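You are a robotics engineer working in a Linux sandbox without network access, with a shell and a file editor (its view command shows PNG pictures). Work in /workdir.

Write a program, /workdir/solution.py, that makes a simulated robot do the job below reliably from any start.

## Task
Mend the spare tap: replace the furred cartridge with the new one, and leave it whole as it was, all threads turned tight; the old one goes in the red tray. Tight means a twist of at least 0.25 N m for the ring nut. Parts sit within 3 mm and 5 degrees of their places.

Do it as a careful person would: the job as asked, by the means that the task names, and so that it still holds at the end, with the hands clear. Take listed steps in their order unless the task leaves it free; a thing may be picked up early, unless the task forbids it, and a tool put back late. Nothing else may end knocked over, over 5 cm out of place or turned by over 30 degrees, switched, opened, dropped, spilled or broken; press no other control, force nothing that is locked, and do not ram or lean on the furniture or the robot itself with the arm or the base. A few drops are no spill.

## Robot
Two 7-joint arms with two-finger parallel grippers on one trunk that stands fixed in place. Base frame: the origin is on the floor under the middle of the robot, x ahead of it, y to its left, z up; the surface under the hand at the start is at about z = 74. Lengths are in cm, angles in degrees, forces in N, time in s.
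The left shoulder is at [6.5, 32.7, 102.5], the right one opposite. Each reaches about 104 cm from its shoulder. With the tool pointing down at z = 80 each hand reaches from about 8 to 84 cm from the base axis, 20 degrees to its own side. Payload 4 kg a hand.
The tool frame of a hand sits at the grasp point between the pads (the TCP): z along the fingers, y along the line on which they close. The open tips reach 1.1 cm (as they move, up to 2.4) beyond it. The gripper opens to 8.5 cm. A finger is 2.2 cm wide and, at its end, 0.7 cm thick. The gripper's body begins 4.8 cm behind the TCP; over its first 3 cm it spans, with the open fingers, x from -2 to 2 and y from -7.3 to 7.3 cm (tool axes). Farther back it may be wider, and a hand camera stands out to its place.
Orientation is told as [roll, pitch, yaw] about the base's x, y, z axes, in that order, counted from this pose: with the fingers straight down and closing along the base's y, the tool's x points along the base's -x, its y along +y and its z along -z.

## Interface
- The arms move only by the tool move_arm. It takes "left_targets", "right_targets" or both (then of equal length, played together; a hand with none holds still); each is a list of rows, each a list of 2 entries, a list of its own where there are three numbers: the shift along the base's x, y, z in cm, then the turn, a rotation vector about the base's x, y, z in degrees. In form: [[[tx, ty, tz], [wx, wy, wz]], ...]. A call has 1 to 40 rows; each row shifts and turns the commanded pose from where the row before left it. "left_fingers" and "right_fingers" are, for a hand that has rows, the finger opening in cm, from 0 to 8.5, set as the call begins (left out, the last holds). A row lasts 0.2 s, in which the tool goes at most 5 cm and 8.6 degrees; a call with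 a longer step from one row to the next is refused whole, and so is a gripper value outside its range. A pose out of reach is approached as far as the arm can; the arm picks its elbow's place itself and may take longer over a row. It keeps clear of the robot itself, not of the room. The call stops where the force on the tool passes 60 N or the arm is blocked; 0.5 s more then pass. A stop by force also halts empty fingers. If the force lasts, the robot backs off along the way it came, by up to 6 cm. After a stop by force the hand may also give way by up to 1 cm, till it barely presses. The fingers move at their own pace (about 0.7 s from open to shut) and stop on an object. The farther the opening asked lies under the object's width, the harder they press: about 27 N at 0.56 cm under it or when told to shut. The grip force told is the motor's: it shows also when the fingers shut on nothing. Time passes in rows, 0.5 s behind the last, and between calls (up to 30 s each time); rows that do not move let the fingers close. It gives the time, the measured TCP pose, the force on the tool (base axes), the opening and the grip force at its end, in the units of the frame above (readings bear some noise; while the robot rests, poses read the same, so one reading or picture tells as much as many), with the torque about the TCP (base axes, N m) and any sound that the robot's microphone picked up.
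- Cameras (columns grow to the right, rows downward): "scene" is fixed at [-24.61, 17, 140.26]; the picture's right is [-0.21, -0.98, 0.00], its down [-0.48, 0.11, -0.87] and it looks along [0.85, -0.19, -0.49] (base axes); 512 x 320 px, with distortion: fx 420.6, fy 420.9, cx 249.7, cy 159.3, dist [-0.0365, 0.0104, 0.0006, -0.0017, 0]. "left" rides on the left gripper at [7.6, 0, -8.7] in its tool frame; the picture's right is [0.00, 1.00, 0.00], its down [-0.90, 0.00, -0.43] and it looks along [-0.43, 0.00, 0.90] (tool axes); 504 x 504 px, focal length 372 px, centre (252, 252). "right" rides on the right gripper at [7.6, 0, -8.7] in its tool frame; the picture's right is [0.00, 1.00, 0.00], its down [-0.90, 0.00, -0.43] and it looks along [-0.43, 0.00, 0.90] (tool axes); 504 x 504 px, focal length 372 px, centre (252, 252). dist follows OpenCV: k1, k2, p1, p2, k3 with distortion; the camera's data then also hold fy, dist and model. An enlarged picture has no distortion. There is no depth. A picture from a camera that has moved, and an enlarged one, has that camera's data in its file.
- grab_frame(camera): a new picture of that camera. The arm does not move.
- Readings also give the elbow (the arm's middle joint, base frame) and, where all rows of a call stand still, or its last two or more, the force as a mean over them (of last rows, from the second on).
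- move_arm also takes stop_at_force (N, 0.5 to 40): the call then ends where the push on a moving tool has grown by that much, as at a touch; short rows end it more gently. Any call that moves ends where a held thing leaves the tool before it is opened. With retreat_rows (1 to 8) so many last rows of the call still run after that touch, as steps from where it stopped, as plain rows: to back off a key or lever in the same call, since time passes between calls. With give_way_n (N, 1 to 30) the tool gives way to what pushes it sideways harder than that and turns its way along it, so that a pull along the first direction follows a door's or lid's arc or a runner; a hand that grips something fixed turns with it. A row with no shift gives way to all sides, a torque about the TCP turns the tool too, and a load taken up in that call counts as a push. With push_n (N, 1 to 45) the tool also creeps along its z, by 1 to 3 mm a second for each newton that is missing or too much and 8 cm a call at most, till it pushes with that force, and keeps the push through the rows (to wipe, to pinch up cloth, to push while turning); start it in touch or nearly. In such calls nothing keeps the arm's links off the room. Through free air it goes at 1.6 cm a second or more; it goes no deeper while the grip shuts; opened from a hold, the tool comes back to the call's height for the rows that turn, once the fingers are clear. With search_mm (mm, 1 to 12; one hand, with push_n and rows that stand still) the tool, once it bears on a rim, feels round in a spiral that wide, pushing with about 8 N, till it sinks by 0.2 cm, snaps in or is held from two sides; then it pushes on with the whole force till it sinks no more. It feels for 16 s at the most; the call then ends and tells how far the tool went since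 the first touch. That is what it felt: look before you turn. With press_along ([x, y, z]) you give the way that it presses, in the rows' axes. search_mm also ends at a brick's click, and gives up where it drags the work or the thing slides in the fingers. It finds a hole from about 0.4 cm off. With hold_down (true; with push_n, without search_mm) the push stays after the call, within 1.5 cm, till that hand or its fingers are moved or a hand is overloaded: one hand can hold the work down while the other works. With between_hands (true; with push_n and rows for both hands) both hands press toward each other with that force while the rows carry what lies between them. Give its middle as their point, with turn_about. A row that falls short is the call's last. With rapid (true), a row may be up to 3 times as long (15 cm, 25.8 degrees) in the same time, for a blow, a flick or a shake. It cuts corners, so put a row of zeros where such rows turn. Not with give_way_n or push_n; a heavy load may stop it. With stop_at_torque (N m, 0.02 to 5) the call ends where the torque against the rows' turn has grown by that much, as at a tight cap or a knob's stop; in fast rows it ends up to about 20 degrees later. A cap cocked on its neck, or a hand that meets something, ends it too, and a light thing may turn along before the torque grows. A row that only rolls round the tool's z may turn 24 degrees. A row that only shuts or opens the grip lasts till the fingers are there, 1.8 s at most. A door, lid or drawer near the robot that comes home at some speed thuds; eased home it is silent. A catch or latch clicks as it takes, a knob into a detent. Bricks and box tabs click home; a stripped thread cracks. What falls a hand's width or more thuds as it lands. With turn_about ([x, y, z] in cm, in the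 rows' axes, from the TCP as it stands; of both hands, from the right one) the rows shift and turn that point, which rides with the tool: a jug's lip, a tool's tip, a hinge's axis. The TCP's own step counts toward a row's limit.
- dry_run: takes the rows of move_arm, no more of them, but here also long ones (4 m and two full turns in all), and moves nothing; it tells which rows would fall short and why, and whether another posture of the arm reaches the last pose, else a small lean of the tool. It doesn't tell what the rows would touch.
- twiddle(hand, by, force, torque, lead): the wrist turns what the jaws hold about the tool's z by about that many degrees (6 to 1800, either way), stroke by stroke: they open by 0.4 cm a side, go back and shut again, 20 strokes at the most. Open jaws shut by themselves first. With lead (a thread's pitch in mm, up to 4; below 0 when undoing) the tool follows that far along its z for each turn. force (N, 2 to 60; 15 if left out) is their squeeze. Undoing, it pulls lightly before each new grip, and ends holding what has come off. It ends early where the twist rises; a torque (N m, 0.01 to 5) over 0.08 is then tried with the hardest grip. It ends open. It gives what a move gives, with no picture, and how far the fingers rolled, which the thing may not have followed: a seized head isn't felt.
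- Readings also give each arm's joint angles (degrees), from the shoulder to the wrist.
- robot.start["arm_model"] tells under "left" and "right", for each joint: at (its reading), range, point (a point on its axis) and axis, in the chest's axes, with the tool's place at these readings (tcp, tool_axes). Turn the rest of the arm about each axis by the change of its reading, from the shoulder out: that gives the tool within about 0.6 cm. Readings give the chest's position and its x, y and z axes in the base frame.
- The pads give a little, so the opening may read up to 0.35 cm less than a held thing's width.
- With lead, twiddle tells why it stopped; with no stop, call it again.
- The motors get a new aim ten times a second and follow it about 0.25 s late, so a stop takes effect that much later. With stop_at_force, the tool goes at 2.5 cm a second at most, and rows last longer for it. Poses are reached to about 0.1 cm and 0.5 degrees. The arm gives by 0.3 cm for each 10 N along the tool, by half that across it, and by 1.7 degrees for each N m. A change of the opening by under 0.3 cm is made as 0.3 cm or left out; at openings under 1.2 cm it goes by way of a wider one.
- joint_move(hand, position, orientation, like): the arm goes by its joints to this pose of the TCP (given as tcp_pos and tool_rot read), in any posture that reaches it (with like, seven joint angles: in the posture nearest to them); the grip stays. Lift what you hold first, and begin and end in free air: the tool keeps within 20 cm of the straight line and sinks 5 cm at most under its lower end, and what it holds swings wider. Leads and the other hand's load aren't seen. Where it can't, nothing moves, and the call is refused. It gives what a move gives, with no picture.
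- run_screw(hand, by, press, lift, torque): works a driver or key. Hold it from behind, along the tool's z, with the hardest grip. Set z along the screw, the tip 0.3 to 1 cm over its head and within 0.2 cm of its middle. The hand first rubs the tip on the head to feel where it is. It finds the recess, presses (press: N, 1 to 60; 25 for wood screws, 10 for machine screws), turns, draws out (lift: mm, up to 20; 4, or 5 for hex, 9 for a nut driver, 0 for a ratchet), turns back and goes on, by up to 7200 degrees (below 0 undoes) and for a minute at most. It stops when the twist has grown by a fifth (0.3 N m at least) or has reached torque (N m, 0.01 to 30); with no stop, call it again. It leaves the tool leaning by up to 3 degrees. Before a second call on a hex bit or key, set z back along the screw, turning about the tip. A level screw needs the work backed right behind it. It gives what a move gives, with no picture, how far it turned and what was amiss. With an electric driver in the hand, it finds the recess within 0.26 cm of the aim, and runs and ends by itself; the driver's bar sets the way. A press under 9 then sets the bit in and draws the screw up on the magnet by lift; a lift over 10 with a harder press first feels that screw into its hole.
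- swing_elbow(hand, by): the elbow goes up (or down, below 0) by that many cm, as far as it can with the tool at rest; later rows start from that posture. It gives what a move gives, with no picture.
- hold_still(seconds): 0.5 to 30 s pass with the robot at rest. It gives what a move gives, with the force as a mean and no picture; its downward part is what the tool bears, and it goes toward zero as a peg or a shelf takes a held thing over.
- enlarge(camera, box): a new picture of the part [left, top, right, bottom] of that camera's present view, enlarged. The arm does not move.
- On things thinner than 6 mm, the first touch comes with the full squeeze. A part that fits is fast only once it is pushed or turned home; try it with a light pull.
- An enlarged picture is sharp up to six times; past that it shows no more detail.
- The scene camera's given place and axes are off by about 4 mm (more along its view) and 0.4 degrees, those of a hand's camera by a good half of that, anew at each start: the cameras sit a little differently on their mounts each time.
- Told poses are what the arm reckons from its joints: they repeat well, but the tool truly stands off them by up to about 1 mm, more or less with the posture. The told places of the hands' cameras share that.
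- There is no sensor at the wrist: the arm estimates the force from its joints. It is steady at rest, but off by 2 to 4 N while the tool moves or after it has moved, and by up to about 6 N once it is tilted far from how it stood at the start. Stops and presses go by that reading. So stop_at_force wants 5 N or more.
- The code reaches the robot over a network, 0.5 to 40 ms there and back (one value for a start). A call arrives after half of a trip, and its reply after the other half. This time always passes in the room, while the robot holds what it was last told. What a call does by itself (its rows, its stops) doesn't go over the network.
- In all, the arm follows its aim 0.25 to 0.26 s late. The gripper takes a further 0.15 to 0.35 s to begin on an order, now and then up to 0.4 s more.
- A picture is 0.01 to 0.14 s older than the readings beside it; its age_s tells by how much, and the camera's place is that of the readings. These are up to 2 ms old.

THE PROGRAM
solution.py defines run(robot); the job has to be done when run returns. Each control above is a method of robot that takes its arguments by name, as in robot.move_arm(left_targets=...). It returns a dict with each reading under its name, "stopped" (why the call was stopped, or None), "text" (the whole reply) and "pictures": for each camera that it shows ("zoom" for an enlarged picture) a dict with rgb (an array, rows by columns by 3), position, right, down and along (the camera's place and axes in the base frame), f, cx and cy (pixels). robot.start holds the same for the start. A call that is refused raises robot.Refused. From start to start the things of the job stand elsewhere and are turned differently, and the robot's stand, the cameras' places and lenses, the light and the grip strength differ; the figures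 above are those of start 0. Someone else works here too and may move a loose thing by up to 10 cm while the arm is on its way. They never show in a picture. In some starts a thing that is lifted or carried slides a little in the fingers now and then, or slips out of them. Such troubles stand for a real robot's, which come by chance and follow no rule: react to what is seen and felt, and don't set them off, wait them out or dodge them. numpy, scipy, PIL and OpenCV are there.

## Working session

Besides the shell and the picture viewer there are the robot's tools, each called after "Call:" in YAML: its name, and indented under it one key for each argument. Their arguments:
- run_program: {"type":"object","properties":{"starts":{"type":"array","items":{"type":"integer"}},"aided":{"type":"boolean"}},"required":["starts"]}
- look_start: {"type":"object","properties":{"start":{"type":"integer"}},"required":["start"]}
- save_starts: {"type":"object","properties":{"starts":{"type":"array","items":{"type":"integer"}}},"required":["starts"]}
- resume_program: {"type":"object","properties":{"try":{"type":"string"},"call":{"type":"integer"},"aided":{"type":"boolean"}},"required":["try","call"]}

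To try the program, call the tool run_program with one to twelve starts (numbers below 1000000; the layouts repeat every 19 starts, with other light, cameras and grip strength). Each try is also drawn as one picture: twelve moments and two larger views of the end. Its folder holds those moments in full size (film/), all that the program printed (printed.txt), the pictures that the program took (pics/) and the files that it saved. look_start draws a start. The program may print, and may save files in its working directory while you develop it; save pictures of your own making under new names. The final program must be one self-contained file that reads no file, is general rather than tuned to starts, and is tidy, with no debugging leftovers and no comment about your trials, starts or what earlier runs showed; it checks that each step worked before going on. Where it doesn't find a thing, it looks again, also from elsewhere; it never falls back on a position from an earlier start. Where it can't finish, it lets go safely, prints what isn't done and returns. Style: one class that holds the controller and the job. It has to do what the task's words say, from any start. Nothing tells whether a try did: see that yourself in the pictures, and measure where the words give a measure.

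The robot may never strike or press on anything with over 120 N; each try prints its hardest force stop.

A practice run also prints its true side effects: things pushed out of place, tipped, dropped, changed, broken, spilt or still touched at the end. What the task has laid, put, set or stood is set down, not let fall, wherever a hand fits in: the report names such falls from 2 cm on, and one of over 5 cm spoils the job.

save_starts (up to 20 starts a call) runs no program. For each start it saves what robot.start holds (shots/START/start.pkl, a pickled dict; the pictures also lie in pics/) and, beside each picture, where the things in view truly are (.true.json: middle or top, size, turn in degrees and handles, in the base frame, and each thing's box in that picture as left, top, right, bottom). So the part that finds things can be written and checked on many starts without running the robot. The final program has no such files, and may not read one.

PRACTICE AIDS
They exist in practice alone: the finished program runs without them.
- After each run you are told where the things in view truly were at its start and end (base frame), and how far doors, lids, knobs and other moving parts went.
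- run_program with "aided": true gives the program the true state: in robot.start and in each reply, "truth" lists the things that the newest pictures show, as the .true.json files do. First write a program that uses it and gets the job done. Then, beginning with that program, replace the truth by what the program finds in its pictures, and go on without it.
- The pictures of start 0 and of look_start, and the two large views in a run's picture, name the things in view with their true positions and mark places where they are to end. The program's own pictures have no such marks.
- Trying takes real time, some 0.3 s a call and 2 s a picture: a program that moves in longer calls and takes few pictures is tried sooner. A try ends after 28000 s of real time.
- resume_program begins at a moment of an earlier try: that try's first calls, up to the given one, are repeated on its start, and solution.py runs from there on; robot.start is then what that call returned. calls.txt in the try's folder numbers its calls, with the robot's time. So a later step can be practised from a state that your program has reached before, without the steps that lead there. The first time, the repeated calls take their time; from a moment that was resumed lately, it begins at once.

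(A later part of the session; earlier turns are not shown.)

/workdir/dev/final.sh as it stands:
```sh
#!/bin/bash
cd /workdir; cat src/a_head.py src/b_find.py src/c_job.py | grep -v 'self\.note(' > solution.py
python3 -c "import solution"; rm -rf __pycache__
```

Call:
run_program:
  starts: [88,89,90,91,92,93,94,95,96,97,98,99]
  aided: true

```text
start 88: the program ran to its end; ended at 534 s after 298 calls; force stops 0; side effects: none; picture: runs/044_start88/film.png
truly, at the start (base frame, cm): new cartridge middle [62.0, 14.1, 77.4], turned 159.0 degrees; ring nut middle [47.4, 3.6, 83.3], turned -45.0 degrees; tap lever middle [45.0, 1.1, 87.4], turned -45.0 degrees; red tray top [60.0, 0.1, 74.4], turned -150.0 degrees; blue caramel jar middle [62.3, -16.2, 76.2], turned -45.0 degrees; red tray middle [60.0, 0.1, 75.1], turned -150.0 degrees; red jam jar middle [69.4, -9.1, 76.2], turned -45.0 degrees; brown carton left bottom flap middle [69.9, -28.4, 74.8], turned to 0.0 degrees (shut 90.0, open 0.0)
truly, at the end (base frame, cm): ring nut middle [47.4, 3.6, 83.3], turned 119.0 degrees; tap lever middle [45.0, 1.1, 87.4], turned -45.0 degrees; furred cartridge middle [60.1, 0.2, 77.8], turned -39.0 degrees; red tray top [60.0, 0.1, 74.4], turned -150.0 degrees; striped tea towel middle [52.2, 67.7, 100.8], its own corners [[64.8, 56.5, 88.7], [42.3, 78.7, 87.4], [40.5, 78.6, 89.9], [62.0, 56.4, 88.7]], 6% lying open
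truly, parts that move: brown carton left bottom flap turns from 90 (shut) to 0 (open) degrees: 0 at the start, 0 to 0 on the way, 0 at the end; brown carton left wall turns from 90 (shut) to 0 (open) degrees: 2 at the start, 2 to 2 on the way, 2 at the end; brown carton left top flap turns from 90 (shut) to 0 (open) degrees: 0 at the start, 0 to 0 on the way, 0 at the end; brown carton front bottom flap turns from 90 (shut) to 0 (open) degrees: 0 at the start, 0 to 0 on the way, 0 at the end; brown carton front top flap turns from 90 (shut) to 0 (open) degrees: 0 at the start, 0 to 0 on the way, 0 at the end
 The tap is mended. left looks 35 cpu 22 grip 35.7 Ez 122.58 Ey 0.8 38.09  inserts 3 twists 0.05 0.05 0.06 0.06 0.16 0.7 0.46

start 89: the program ran to its end; ended at 532 s after 295 calls; force stops 0; side effects: none; picture: runs/044_start89/film.png
truly, at the start (base frame, cm): new cartridge middle [33.8, -6.6, 77.4], turned -63.0 degrees; ring nut middle [43.9, -7.0, 83.3], turned -45.0 degrees; tap lever middle [41.4, -9.5, 87.4], turned -45.0 degrees; red tray top [56.4, -8.9, 74.4], turned -4.0 degrees; blue caramel jar middle [58.8, -26.8, 76.2], turned -45.0 degrees; mixer tap leaflet middle [75.4, 12.4, 87.3], turned -40.0 degrees; red jam jar middle [65.8, -19.7, 76.2], turned -45.0 degrees; brown carton left bottom flap middle [66.3, -39.0, 74.8], turned to 0.0 degrees (shut 90.0, open 0.0); red tray middle [56.4, -8.9, 75.1], turned -4.0 degrees; brown carton front bottom flap middle [68.2, -41.4, 74.2], turned to 0.0 degrees (shut 90.0, open 0.0)
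truly, at the end (base frame, cm): new cartridge middle [43.9, -7.0, 83.8], turned -58.0 degrees; ring nut middle [43.9, -7.0, 83.3], turned 87.0 degrees; tap lever middle [41.4, -9.5, 87.4], turned -45.0 degrees; furred cartridge middle [56.6, -9.1, 77.8], turned -48.0 degrees; red tray top [56.4, -8.9, 74.4], turned -4.0 degrees; striped tea towel middle [48.7, 57.1, 100.8], its own corners [[61.2, 45.9, 88.7], [38.8, 68.1, 87.4], [36.9, 68.0, 89.9], [58.5, 45.8, 88.7]], 6% lying open
truly, parts that move: brown carton left bottom flap turns from 90 (shut) to 0 (open) degrees: 0 at the start, 0 to 0 on the way, 0 at the end; brown carton front bottom flap turns from 90 (shut) to 0 (open) degrees: 0 at the start, 0 to 0 on the way, 0 at the end; brown carton left wall turns from 90 (shut) to 0 (open) degrees: 2 at the start, 2 to 2 on the way, 2 at the end; brown carton left top flap turns from 90 (shut) to 0 (open) degrees: 0 at the start, 0 to 0 on the way, 0 at the end; brown carton front top flap turns from 90 (shut) to 0 (open) degrees: 0 at the start, 0 to 0 on the way, 0 at the end; brown carton back bottom flap turns from 90 (shut) to 0 (open) degrees: 0 at the start, 0 to 0 on the way, 0 at the end
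 The tap is mended. right looks 35 cpu 33 grip 44.3 Ez 126.2 Ey -37.79 -0.4  inserts 3 twists 0.02 0.04 0.02 0.05 0.06 0.98 0.97

start 90: the program ran to its end; ended at 560 s after 300 calls; force stops 0; side effects: none; picture: runs/044_start90/film.png
truly, at the start (base frame, cm): new cartridge middle [60.4, 8.5, 77.4], turned -79.0 degrees; ring nut middle [46.0, -3.9, 83.3], turned 0.0 degrees; tap lever middle [46.0, -7.4, 87.4], turned 0.0 degrees; red tray top [46.7, 5.9, 74.4], turned -15.0 degrees; mixer tap leaflet middle [53.3, 24.5, 87.3], turned 2.0 degrees; red tray middle [46.7, 5.9, 75.1], turned -15.0 degrees
truly, at the end (base frame, cm): ring nut middle [46.0, -3.9, 83.3], turned 97.0 degrees; tap lever middle [46.0, -7.4, 87.4], turned 0.0 degrees; furred cartridge middle [46.8, 5.7, 77.8], turned 45.0 degrees; red tray top [46.7, 5.9, 74.4], turned -15.0 degrees; striped tea towel middle [4.0, 44.8, 100.8], its own corners [[20.8, 45.8, 88.7], [-10.7, 45.6, 87.4], [-12.0, 44.2, 89.9], [19.0, 43.7, 88.7]], 6% lying open; mixer tap leaflet middle [53.3, 24.5, 87.3], turned 2.0 degrees
truly, parts that move: brown carton left wall turns from 90 (shut) to 0 (open) degrees: 2 at the start, 2 to 2 on the way, 2 at the end; brown carton left bottom flap turns from 90 (shut) to 0 (open) degrees: 0 at the start, 0 to 0 on the way, 0 at the end; brown carton left top flap turns from 90 (shut) to 0 (open) degrees: 0 at the start, 0 to 0 on the way, 0 at the end; brown carton front bottom flap turns from 90 (shut) to 0 (open) degrees: 0 at the start, 0 to 0 on the way, 0 at the end; brown carton front top flap turns from 90 (shut) to 0 (open) degrees: 0 at the start, 0 to 0 on the way, 0 at the end; brown carton back wall turns from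 90 (shut) to 0 (open) degrees: 178 at the start, 178 to 178 on the way, 178 at the end; brown carton back top flap turns from 90 (shut) to 0 (open) degrees: 0 at the start, 0 to 0 on the way, 0 at the end
 The lever: it is no longer where it was seen. The tap is mended. left looks 38 cpu 44 grip 32.4 Ez 121.59 Ey -1.11 38.51  inserts 3 twists 0.1 0.21 0.0 0.02 0.03 0.64 0.72

start 91: the program ran to its end; ended at 542 s after 302 calls; force stops 0; side effects: none; picture: runs/044_start91/film.png
truly, at the start (base frame, cm): new cartridge middle [51.0, -19.8, 77.4], turned 3.0 degrees; ring nut middle [43.9, -7.0, 83.3], turned -45.0 degrees; tap lever middle [41.4, -9.5, 87.4], turned -45.0 degrees; red tray top [62.3, -2.8, 74.4], turned -45.0 degrees; blue caramel jar middle [58.8, -26.8, 76.2], turned -45.0 degrees
truly, at the end (base frame, cm): new cartridge middle [43.9, -7.0, 83.8], turned -3.0 degrees; ring nut middle [43.9, -7.0, 83.3], turned 60.0 degrees; tap lever middle [41.5, -9.5, 87.4], turned -44.0 degrees; furred cartridge middle [62.4, -2.7, 77.8], turned -45.0 degrees; red tray top [62.3, -2.8, 74.4], turned -45.0 degrees; striped tea towel middle [48.7, 57.2, 100.8], its own corners [[61.2, 45.9, 88.7], [38.8, 68.1, 87.4], [36.9, 68.0, 89.9], [58.5, 45.8, 88.7]], 6% lying open
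truly, parts that move: brown carton left wall turns from 90 (shut) to 0 (open) degrees: 2 at the start, 2 to 2 on the way, 2 at the end; brown carton left bottom flap turns from 90 (shut) to 0 (open) degrees: 0 at the start, 0 to 0 on the way, 0 at the end; brown carton left top flap turns from 90 (shut) to 0 (open) degrees: 0 at the start, 0 to 0 on the way, 0 at the end; brown carton front bottom flap turns from 90 (shut) to 0 (open) degrees: 0 at the start, 0 to 0 on the way, 0 at the end; brown carton front top flap turns from 90 (shut) to 0 (open) degrees: 0 at the start, 0 to 0 on the way, 0 at the end; brown carton back wall turns from 90 (shut) to 0 (open) degrees: 178 at the start, 178 to 178 on the way, 178 at the end; brown carton back bottom flap turns from 90 (shut) to 0 (open) degrees: 0 at the start, 0 to 0 on the way, 0 at the end
 The tap is mended. right looks 35 cpu 22 grip 35.4 Ez 124.0 Ey -38.1 -0.61  inserts 3 twists 0.03 0.26 -0.01 -0.03 -0.04 0.71 0.66

start 92: the program ran to its end; ended at 545 s after 301 calls; force stops 0; side effects: none; picture: runs/044_start92/film.png
truly, at the start (base frame, cm): new cartridge middle [53.3, -14.3, 77.4], turned -101.0 degrees; ring nut middle [43.9, 0.1, 83.3], turned -45.0 degrees; tap lever middle [41.4, -2.4, 87.4], turned -45.0 degrees; red tray top [54.9, 0.2, 74.4], turned -96.0 degrees; red tray middle [54.9, 0.2, 75.1], turned -96.0 degrees; blue caramel jar middle [58.8, -19.7, 76.2], turned -45.0 degrees; mixer tap leaflet middle [76.0, 20.8, 87.3], turned -45.0 degrees
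truly, at the end (base frame, cm): new cartridge middle [43.9, 0.1, 83.8], turned -106.0 degrees; ring nut middle [43.9, 0.1, 83.3], turned -28.0 degrees; tap lever middle [41.4, -2.4, 87.4], turned -46.0 degrees; furred cartridge middle [54.6, 0.3, 77.8], turned -46.0 degrees; red tray top [54.9, 0.2, 74.4], turned -96.0 degrees; striped tea towel middle [48.7, 64.2, 100.8], its own corners [[61.2, 53.0, 88.7], [38.8, 75.1, 87.4], [36.9, 75.1, 89.9], [58.5, 52.9, 88.7]], 6% lying open
truly, parts that move: brown carton left wall turns from 90 (shut) to 0 (open) degrees: 2 at the start, 2 to 2 on the way, 2 at the end; brown carton left bottom flap turns from 90 (shut) to 0 (open) degrees: 0 at the start, 0 to 0 on the way, 0 at the end; brown carton left top flap turns from 90 (shut) to 0 (open) degrees: 0 at the start, 0 to 0 on the way, 0 at the end; brown carton front top flap turns from 90 (shut) to 0 (open) degrees: 0 at the start, 0 to 0 on the way, 0 at the end; brown carton front bottom flap turns from 90 (shut) to 0 (open) degrees: 0 at the start, 0 to 0 on the way, 0 at the end
 The tap is mended. right looks 35 cpu 24 grip 26.4 Ez 122.9 Ey -38.9 0.91  inserts 3 twists 0.12 0.09 -0.03 0.27 0.13 0.71 0.75

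start 93: the program ran to its end; ended at 542 s after 292 calls; force stops 0; side effects: none; picture: runs/044_start93/film.png
truly, at the start (base frame, cm): new cartridge middle [37.6, 0.3, 77.4], turned -169.0 degrees; ring nut middle [51.0, 0.1, 83.3], turned -45.0 degrees; tap lever middle [48.5, -2.4, 87.4], turned -45.0 degrees; red tray top [63.8, -5.9, 74.4], turned 128.0 degrees; mixer tap leaflet middle [74.0, 12.0, 87.3], turned -46.0 degrees; red tray middle [63.8, -5.9, 75.1], turned 128.0 degrees
truly, at the end (base frame, cm): new cartridge middle [51.0, 0.1, 83.8], turned -174.0 degrees; ring nut middle [51.0, 0.1, 83.3], turned 84.0 degrees; tap lever middle [48.5, -2.4, 87.4], turned -45.0 degrees; furred cartridge middle [64.0, -6.0, 77.8], turned -77.0 degrees; red tray top [63.8, -5.9, 74.4], turned 128.0 degrees
truly, parts that move: brown carton left wall turns from 90 (shut) to 0 (open) degrees: 2 at the start, 2 to 2 on the way, 2 at the end; brown carton left bottom flap turns from 90 (shut) to 0 (open) degrees: 0 at the start, 0 to 0 on the way, 0 at the end; brown carton left top flap turns from 90 (shut) to 0 (open) degrees: 0 at the start, 0 to 0 on the way, 0 at the end; brown carton front bottom flap turns from 90 (shut) to 0 (open) degrees: 0 at the start, 0 to 0 on the way, 0 at the end; brown carton back bottom flap turns from 90 (shut) to 0 (open) degrees: 0 at the start, 0 to 0 on the way, 0 at the end; brown carton back wall turns from 90 (shut) to 0 (open) degrees: 178 at the start, 178 to 178 on the way, 178 at the end; brown carton front top flap turns from 90 (shut) to 0 (open) degrees: 0 at the start, 0 to 0 on the way, 0 at the end; brown carton back top flap turns from 90 (shut) to 0 (open) degrees: 0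 at the start, 0 to 0 on the way, 0 at the end
 The tap is mended. right looks 35 cpu 41 grip 35.3 Ez 121.91 Ey -38.49 0.4  inserts 3 twists 0.06 0.07 0.12 0.04 0.05 0.61 0.82

start 94: the program ran to its end; ended at 548 s after 292 calls; force stops 0; side effects: none; picture: runs/044_start94/film.png
truly, at the start (base frame, cm): new cartridge middle [44.4, -10.0, 77.4], turned -149.0 degrees; ring nut middle [43.9, 0.1, 83.3], turned -45.0 degrees; tap lever middle [41.4, -2.4, 87.4], turned -45.0 degrees; red tray top [54.8, -3.3, 74.4], turned -127.0 degrees; mixer tap leaflet middle [72.1, 16.4, 87.3], turned -40.0 degrees; blue caramel jar middle [58.8, -19.7, 76.2], turned -45.0 degrees
truly, at the end (base frame, cm): new cartridge middle [43.9, 0.1, 83.8], turned -157.0 degrees; ring nut middle [43.9, 0.1, 83.3], turned 56.0 degrees; tap lever middle [41.5, -2.5, 87.5], turned -44.0 degrees; furred cartridge middle [54.8, -3.3, 77.8], turned -48.0 degrees; red tray top [54.8, -3.3, 74.4], turned -127.0 degrees; striped tea towel middle [48.7, 64.2, 100.8], its own corners [[61.2, 53.0, 88.7], [38.8, 75.1, 87.4], [36.9, 75.1, 89.9], [58.5, 52.8, 88.7]], 6% lying open
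truly, parts that move: brown carton left wall turns from 90 (shut) to 0 (open) degrees: 2 at the start, 2 to 2 on the way, 2 at the end; brown carton left bottom flap turns from 90 (shut) to 0 (open) degrees: 0 at the start, 0 to 0.4 on the way, 0.4 at the end; brown carton left top flap turns from 90 (shut) to 0 (open) degrees: 0 at the start, 0 to 0 on the way, 0 at the end; brown carton front top flap turns from 90 (shut) to 0 (open) degrees: 0 at the start, 0 to 0 on the way, 0 at the end; brown carton front bottom flap turns from 90 (shut) to 0 (open) degrees: -0 at the start, -0 to -0 on the way, -0 at the end; brown carton back bottom flap turns from 90 (shut) to 0 (open) degrees: 0 at the start, 0 to 0 on the way, 0 at the end
 The lever: slip. The tap is mended. right looks 35 cpu 56 grip 45.4 Ez 124.2 Ey -38.3 1.5  inserts 3 twists 0.03 0.06 0.09 -0.04 0.14 0.74 0.85

start 95: the program ran to its end; ended at 564 s after 312 calls; force stops 0; side effects: none; picture: runs/044_start95/film.png
truly, at the start (base frame, cm): new cartridge middle [57.6, 15.6, 77.4], turned -46.0 degrees; ring nut middle [47.4, 3.6, 83.3], turned -45.0 degrees; tap lever middle [45.0, 1.1, 87.4], turned -45.0 degrees; red tray top [65.8, 7.8, 74.4], turned -45.0 degrees; blue caramel jar middle [62.3, -16.2, 76.2], turned -45.0 degrees
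truly, at the end (base frame, cm): ring nut middle [47.4, 3.6, 83.3], turned 86.0 degrees; tap lever middle [45.0, 1.1, 87.4], turned -44.0 degrees; furred cartridge middle [65.8, 7.8, 77.8], turned 177.0 degrees; red tray top [65.8, 7.8, 74.4], turned -45.0 degrees; striped tea towel middle [52.2, 67.7, 100.8], its own corners [[64.8, 56.5, 88.7], [42.3, 78.7, 87.4], [40.5, 78.6, 89.9], [62.0, 56.4, 88.7]], 6% lying open
truly, parts that move: brown carton left wall turns from 90 (shut) to 0 (open) degrees: 2 at the start, 2 to 2 on the way, 2 at the end; brown carton left bottom flap turns from 90 (shut) to 0 (open) degrees: 0 at the start, 0 to 0 on the way, 0 at the end; brown carton left top flap turns from 90 (shut) to 0 (open) degrees: 0 at the start, 0 to 0 on the way, 0 at the end; brown carton front bottom flap turns from 90 (shut) to 0 (open) degrees: 0 at the start, 0 to 0 on the way, 0 at the end; brown carton front top flap turns from 90 (shut) to 0 (open) degrees: 0 at the start, 0 to 0 on the way, 0 at the end; brown carton back wall turns from 90 (shut) to 0 (open) degrees: 178 at the start, 178 to 178 on the way, 178 at the end
 The tap is mended. left looks 35 cpu 33 grip 41.6 Ez 123.21 Ey 0.0 36.1  inserts 3 twists 0.23 0.14 0.04 0.14 0.03 0.13 0.48 0.81

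start 96: the program ran to its end; ended at 529 s after 292 calls; force stops 0; side effects: none; picture: runs/044_start96/film.png
truly, at the start (base frame, cm): new cartridge middle [63.8, -9.2, 77.4], turned -176.0 degrees; ring nut middle [58.1, 0.1, 83.3], turned -45.0 degrees; tap lever middle [55.6, -2.4, 87.4], turned -45.0 degrees; red tray top [76.4, 4.3, 74.4], turned -45.0 degrees
truly, at the end (base frame, cm): ring nut middle [58.1, 0.1, 83.3], turned 22.0 degrees; tap lever middle [55.6, -2.4, 87.4], turned -45.0 degrees; furred cartridge middle [76.4, 4.3, 77.8], turned -45.0 degrees; red tray top [76.4, 4.3, 74.4], turned -45.0 degrees
truly, parts that move: brown carton left wall turns from 90 (shut) to 0 (open) degrees: 2 at the start, 2 to 2 on the way, 2 at the end; brown carton left bottom flap turns from 90 (shut) to 0 (open) degrees: 0 at the start, 0 to 0 on the way, 0 at the end; brown carton left top flap turns from 90 (shut) to 0 (open) degrees: 0 at the start, 0 to 0 on the way, 0 at the end; brown carton front bottom flap turns from 90 (shut) to 0 (open) degrees: 0 at the start, 0 to 0 on the way, 0 at the end; brown carton front top flap turns from 90 (shut) to 0 (open) degrees: 0 at the start, 0 to 0 on the way, 0 at the end
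 The tap is mended. left looks 35 cpu 29 grip 31.5 Ez 118.6 Ey 1.21 36.19  inserts 3 twists 0.08 0.01 0.05 0.12 0.04 0.41 0.45

start 97: the program ran to its end; ended at 539 s after 302 calls; force stops 0; side effects: none; picture: runs/044_start97/film.png
truly, at the start (base frame, cm): new cartridge middle [57.7, 5.3, 77.4], turned 125.0 degrees; ring nut middle [51.0, 0.1, 83.3], turned -45.0 degrees; tap lever middle [48.5, -2.4, 87.4], turned -45.0 degrees; red tray top [69.4, 4.3, 74.4], turned -45.0 degrees
truly, at the end (base frame, cm): ring nut middle [51.0, 0.1, 83.3], turned 58.0 degrees; tap lever middle [48.5, -2.4, 87.4], turned -46.0 degrees; furred cartridge middle [69.4, 4.4, 77.8], turned -65.0 degrees; red tray top [69.4, 4.3, 74.4], turned -45.0 degrees; striped tea towel middle [55.7, 64.2, 100.8], its own corners [[68.3, 53.0, 88.7], [45.9, 75.1, 87.4], [44.0, 75.1, 89.9], [65.5, 52.8, 88.7]], 6% lying open
truly, parts that move: brown carton left wall turns from 90 (shut) to 0 (open) degrees: 2 at the start, 2 to 2 on the way, 2 at the end; brown carton left bottom flap turns from 90 (shut) to 0 (open) degrees: 0 at the start, 0 to 0 on the way, 0 at the end; brown carton left top flap turns from 90 (shut) to 0 (open) degrees: 0 at the start, 0 to 0 on the way, 0 at the end; brown carton front bottom flap turns from 90 (shut) to 0 (open) degrees: 0 at the start, 0 to 0 on the way, 0 at the end; brown carton front top flap turns from 90 (shut) to 0 (open) degrees: 0 at the start, 0 to 0 on the way, 0 at the end
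 The tap is mended. left looks 35 cpu 21 grip 36.4 Ez 119.89 Ey -1.78 37.7  inserts 3 twists 0.05 0.0 0.11 0.1 0.09 0.78 0.63

start 98: the program ran to its end; ended at 534 s after 297 calls; force stops 0; side effects: none; picture: runs/044_start98/film.png
truly, at the start (base frame, cm): new cartridge middle [46.2, 8.7, 77.4], turned -157.0 degrees; ring nut middle [51.0, 0.1, 83.3], turned -45.0 degrees; tap lever middle [48.5, -2.4, 87.4], turned -45.0 degrees; red tray top [69.4, 4.3, 74.4], turned -45.0 degrees; blue caramel jar middle [65.8, -19.7, 76.2], turned -45.0 degrees; red tray middle [69.4, 4.3, 75.1], turned -45.0 degrees
truly, at the end (base frame, cm): ring nut middle [51.0, 0.1, 83.3], turned 56.0 degrees; tap lever middle [48.5, -2.4, 87.4], turned -45.0 degrees; furred cartridge middle [69.4, 4.4, 77.8], turned -35.0 degrees; red tray top [69.4, 4.3, 74.4], turned -45.0 degrees
truly, parts that move: brown carton left wall turns from 90 (shut) to 0 (open) degrees: 2 at the start, 2 to 2 on the way, 2 at the end; brown carton left bottom flap turns from 90 (shut) to 0 (open) degrees: 0 at the start, 0 to 0 on the way, 0 at the end; brown carton left top flap turns from 90 (shut) to 0 (open) degrees: 0 at the start, 0 to 0 on the way, 0 at the end; brown carton front bottom flap turns from 90 (shut) to 0 (open) degrees: 0 at the start, 0 to 0 on the way, 0 at the end; brown carton front top flap turns from 90 (shut) to 0 (open) degrees: 0 at the start, 0 to 0 on the way, 0 at the end
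 The tap is mended. left looks 35 cpu 23 grip 32.4 Ez 121.11 Ey -1.0 33.5  inserts 3 twists 0.02 0.02 0.0 -0.02 0.03 0.58 0.7

start 99: the program ran to its end; ended at 539 s after 302 calls; force stops 0; side effects: none; picture: runs/044_start99/film.png
truly, at the start (base frame, cm): new cartridge middle [48.8, -8.4, 77.4], turned -16.0 degrees; ring nut middle [41.0, 1.1, 83.3], turned 0.0 degrees; tap lever middle [41.0, -2.4, 87.4], turned 0.0 degrees; red tray top [50.1, 8.3, 74.4], turned 122.0 degrees; blue caramel jar middle [65.5, -2.4, 76.2], turned 0.0 degrees; red tray middle [50.1, 8.3, 75.1], turned 122.0 degrees; mixer tap leaflet middle [49.3, 35.5, 87.3], turned 2.0 degrees; red jam jar middle [65.5, 7.6, 76.2], turned 0.0 degrees
truly, at the end (base frame, cm): ring nut middle [41.0, 1.1, 83.3], turned 125.0 degrees; tap lever middle [41.0, -2.4, 87.4], turned 0.0 degrees; furred cartridge middle [50.1, 8.3, 77.8], turned 1.0 degrees; red tray top [50.1, 8.3, 74.4], turned 122.0 degrees; mixer tap leaflet middle [49.3, 35.5, 87.3], turned 2.0 degrees
truly, parts that move: brown carton left wall turns from 90 (shut) to 0 (open) degrees: 2 at the start, 2 to 2 on the way, 2 at the end; brown carton left bottom flap turns from 90 (shut) to 0 (open) degrees: 0 at the start, 0 to 0 on the way, 0 at the end; brown carton left top flap turns from 90 (shut) to 0 (open) degrees: 0 at the start, 0 to 0 on the way, 0 at the end; brown carton front bottom flap turns from 90 (shut) to 0 (open) degrees: 0 at the start, 0 to 0 on the way, 0 at the end; brown carton front top flap turns from 90 (shut) to 0 (open) degrees: 0 at the start, 0 to 0 on the way, 0 at the end; brown carton back bottom flap turns from 90 (shut) to 0 (open) degrees: 0 at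 the start, 0 to 0 on the way, 0 at the end; brown carton back wall turns from 90 (shut) to 0 (open) degrees: 178 at the start, 178 to 178 on the way, 178 at the end
 The tap is mended. left looks 36 cpu 24 grip 44.7 Ez 123.31 Ey -0.69 33.41  inserts 4 twists 0.17 0.14 0.07 0.22 -0.02 1.11 1.0
```

```bash
cd /workdir && cat dev/ev.sh; bash dev/ev.sh 044_start94 | cut -c1-230 | tail -70; echo; bash dev/ev.sh 044_start99 | cut -c1-200 | grep -i -n "insert\|search\|grip\|setdown" | head -40
```

```text
#!/bin/bash
grep -E '#|>>|The |DROP|Stopped' runs/$1/log.txt | grep -vE '# (stroke|pull|prove|tap)|torque grew|lower/rise' | sed -E 's/ F \[[^]]*\] Mz [-0-9.]*//; s/left hand out of reach.*/OOR/; s/right hand out of reach.*/OOR/; s/the force on the tool changed.*/FORCE/; s/; trying again//; s/ +/ /g' | cut -c1-170
 # find lever v6 at [43.9 0.1 85.4] tilt 0 err [0.03 0.03 0.09] eyaw -0.2 c 0.79 s 0.69 v 0.98
 19 42.3 take/rise r [43.87, 0.06, 89.47] [-0.4, 0.0, -135.4] g 4.19 J [8, 58, -3] E [27, -20, 137] >> heard: pop
 20 43.9 travel/rise r [43.84, 0.06, 93.02] [-0.6, -0.2, -135.5] g 2.81 J [7, 64, -2] E [25, -21, 138] >> stopped in row 2 (right hand): the held thing left the tool; the
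The lever: it slipped out of the fingers.
 # find lever None v7 [53.2, -26.8, 76.0] 0
 # find lever v8 at [ 50.7 -24.6 74. ] tilt 0 err [ 0.2 -0.06 0.05] eyaw 0.7 c 0.57 s 0.59 v 0.98
 # find lever v9 at [ 50.5 -24.5 74. ] tilt 0 err [-0.01 0. 0.05] eyaw 0.1 c 0.82 s 0.57 v 1.00
 # find ring nut v10 at [43.9 0. 81.6] tilt 0 err [-0.04 -0.08 -0.05] c 0.65 s 0.74 v 1.00
 # grip ring nut v12 at [50.8 8.5 77.5] tilt 0 err [-0.01 -0.11 0.11] [0.7] in tool [-0. -0.05 2.65]
 # setdown 0.17
 # find ring nut v13 at [51.1 8.7 74. ] tilt 0 err [-0.02 0.02 0.05] c 0.61 s 0.79 v 1.00
 # find old cartridge v14 at [43.9 0.1 80.5] tilt 0 err [-0.02 -0.03 0.06] c 0.74 s 0.63 v 1.00
 # find tray v15 at [54.8 -3.3 74. ] tilt 0 err [-0.05 0.02 0. ] c 0.91 s 0.66 v 0.91
 # grip old cartridge v16 at [54.7 -3.4 77.5] tilt 0 err [-0.07 -0.06 0.16] [0.56] in tool [-0.05 -0.05 4.9 ]
 # setdown 0.15
 # find old cartridge v17 at [54.8 -3.3 74.4] tilt 0 err [-0. 0.04 0. ] c 0.98 s 0.71 v 1.00
 # find tray v18 at [54.9 -3.3 74. ] tilt 0 err [ 0.07 -0.02 0. ] c 0.82 s 0.67 v 0.83
 # find new cartridge v19 at [ 44.1 -10.7 74. ] tilt 0 err [0.03 0.09 0. ] c 0.82 s 0.69 v 1.00
 # find new cartridge v20 at [ 44.1 -10.9 74. ] tilt 0 err [-0. -0.06 0. ] c 0.94 s 0.72 v 1.00
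 # find new cartridge v21 at [ 44.1 -10.9 74. ] tilt 0 err [-0. -0.11 0. ] c 0.94 s 0.64 v 1.00
 # grip new cartridge v22 at [43.8 0.1 83.5] tilt 0 err [-0.08 -0.05 0.11] [0.67] in tool [ 0.08 -0.05 4.81]
 # insert new cartridge 0.15
 # find new cartridge v23 at [43.9 0.1 80.5] tilt 0 err [0.03 0.04 0.06] c 0.83 s 0.76 v 1.00
 # find ring nut v24 at [51.1 8.7 74. ] tilt 0 err [-0.04 0. 0.05] c 0.61 s 0.79 v 1.00
 # find ring nut v25 at [51.1 8.5 74. ] tilt 0 err [-0.02 -0.16 0.05] c 0.78 s 0.74 v 1.00
 # find ring nut v26 at [51.1 8.5 74. ] tilt 0 err [-0.03 -0.23 0.05] c 0.90 s 0.65 v 1.00
 # grip ring nut v27 at [43.8 0.2 87.8] tilt 0 err [ 0.01 -0.05 0.13] [0.72] in tool [ 0.09 -0.04 2.49]
 # insert ring nut 0.15
 # find ring nut v28 at [44. 0. 81.6] tilt 0 err [ 0.07 -0.08 -0.05] c 0.59 s 0.67 v 1.00
 # find lever v29 at [ 50.6 -24.4 74. ] tilt 0 err [0.01 0.08 0.05] eyaw 0.4 c 0.78 s 0.58 v 1.00
 # find lever v30 at [ 50.5 -24.6 74. ] tilt 0 err [-0.01 -0.06 0.05] eyaw 0.6 c 0.81 s 0.61 v 1.00
 # find lever v31 at [ 50.6 -24.6 74. ] tilt 0 err [ 0. -0.09 0.05] eyaw 0.1 c 0.73 s 0.61 v 0.95
 # grip lever v32 at [44. 0.2 88.5] tilt 4 err [-0.11 0.09 0.16] eyaw -0.7 ttilt 5 [0.73] in tool [ 0.12 -0.03 2.79]
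 # insert lever 0.06
282 537.5 fit_lever/rise r [43.91, -0.02, 90.6] [0.2, 0.3, -132.5] g 0.0 J [-6, 59, 11] E [22, -17, 138] >> heard: snap | stopped in row 28 (right hand): FORCE
 # find lever v33 at [43.9 0.1 85.4] tilt 0 err [-0.02 0.04 -0.08] eyaw 0.8 c 0.61 s 0.72 v 1.00
 # find old cartridge v34 at [54.8 -3.2 74.4] tilt 0 err [0.02 0.06 0. ] c 0.94 s 0.63 v 1.00
 # find tray v35 at [54.9 -3.3 74. ] tilt 0 err [ 0.11 -0.02 0. ] c 0.75 s 0.67 v 0.84
The tap is mended.

3: # grip lever v8 at [38.8 14. 77.2] tilt 0 err [-0.04 -0.01 0.01] eyaw 0.8 [0.68] in tool [-0.07 0.02 2.43]
4: # setdown 0.0
7: # grip ring nut v12 at [55. -4.1 77.3] tilt 0 err [-0.02 0. 0.06] [0.72] in tool [-0.05 0.01 2.7 ]
8: # setdown 0.02
12: # grip old cartridge v16 at [50. 8.3 77.5] tilt 0 err [ 0.03 -0. 0.07] [0.58] in tool [-0. 0.03 5. ]
13: # setdown 0.02
19: # grip new cartridge v22 at [41. 1.1 83.5] tilt 0 err [ 0.03 0.02 -0.03] [0.7] in tool [ 0.01 -0.02 4.99]
20: # insert new cartridge 0.01
25: # grip ring nut v27 at [41. 1.3 87.6] tilt 0 err [-0.04 0.06 0.03] [0.73] in tool [-0.05 -0.02 2.63]
26: # insert ring nut 0.01
27:188 319.5 regrip_nut/raise_elbow l [41.05, 1.11, 84.86] [0.1, 0.1, -117.4] g 7.05 J [-16, 49, -91] E [20, 13, 137] >> OOR
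28:199 342.9 regrip_nut/raise_elbow l [40.76, 0.97, 84.87] [-0.1, 0.2, -117.5] g 7.05 J [-20, 50, -87] E [19, 11, 136] >> OOR
29:210 368.1 regrip_nut/raise_elbow l [41.1, 1.08, 84.81] [0.0, -0.4, -117.3] g 7.0 J [-11, 48, -95] E [22, 14, 137] >> OOR
30:232 417.6 regrip_nut/raise_elbow l [41.09, 0.92, 84.58] [0.1, 0.1, -117.3] g 7.0 J [-17, 49, -90] E [20, 12, 136] >> OOR
31:254 462.6 regrip_nut/raise_elbow l [40.98, 1.13, 84.42] [0.0, 0.0, -116.9] g 7.05 J [-11, 48, -96] E [22, 14, 137] >> OOR
36: # grip lever v32 at [40.9 1.1 88.1] tilt 0 err [-0. -0.09 -0.03] eyaw -0.3 [0.74] in tool [ 0.01 -0. 2.67]
37: # insert lever 1.26
38: # grip lever v33 at [41. 1.2 88.2] tilt 0 err [-0. 0.01 0.04] eyaw -0.8 [0.74] in tool [ 0.01 -0. 2.68]
39: # insert lever -0.1
```

View /workdir/runs/044_start94/film.png

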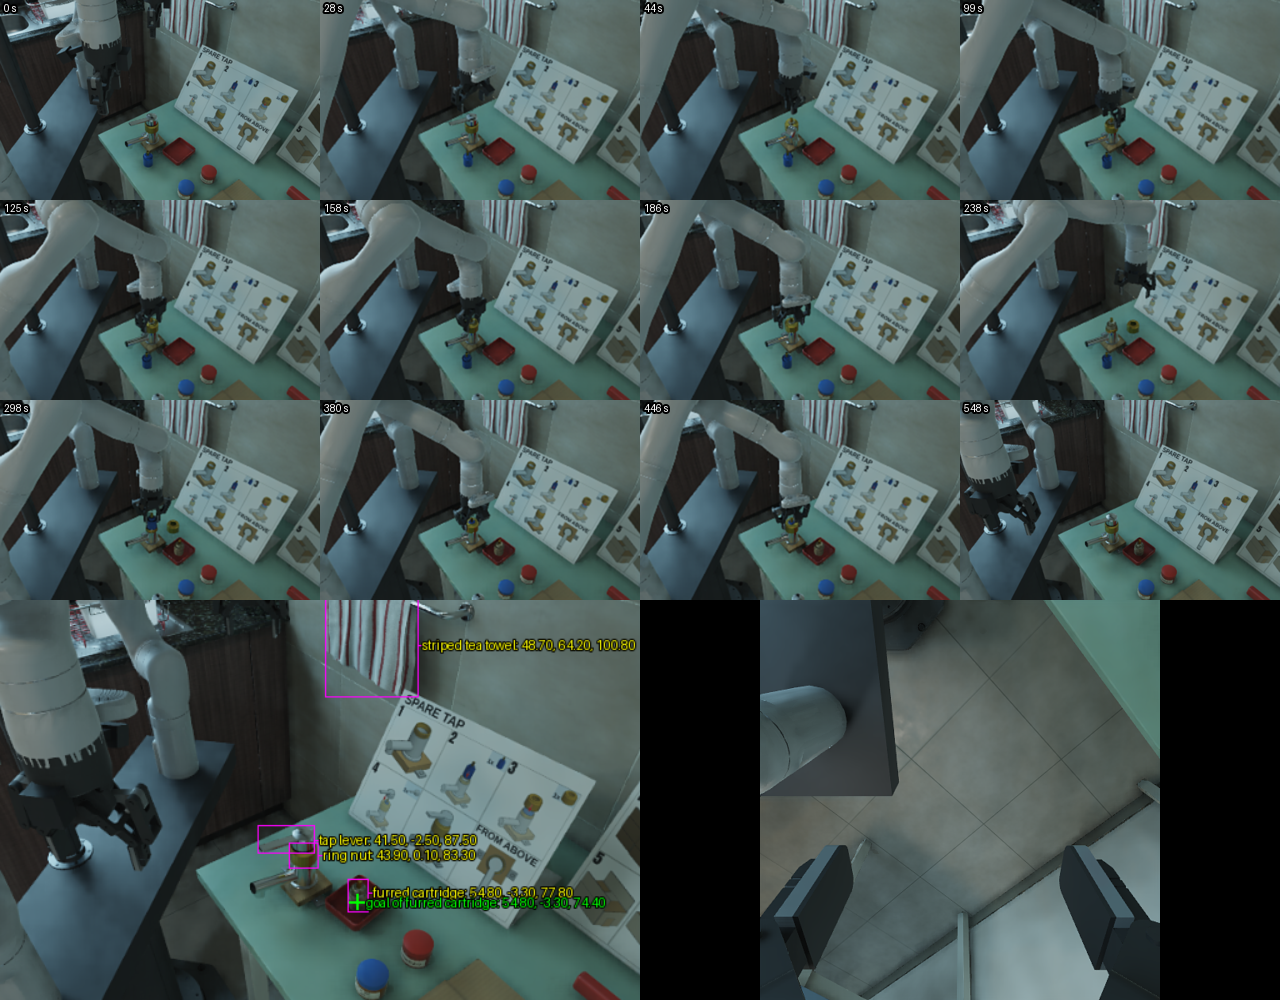

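```bash
cd /workdir && bash dev/final.sh && wc -l solution.py && grep -n "note\|truth\|open(\|pickle\|import " solution.py; awk 'length($0)>120' solution.py; python3 -m pyflakes solution.py 2>&1 | head; cp solution.py tmp/solution_045.py; md5sum solution.py
```

```text
1388 solution.py
7:from contextlib import suppress
8:from itertools import product
9:from types import SimpleNamespace as Record
11:import cv2
12:import numpy as np
13:from scipy.spatial.transform import Rotation
python3.13: No module named pyflakes
40293dbb6180b014d76b938c5474dbbb  solution.py
```

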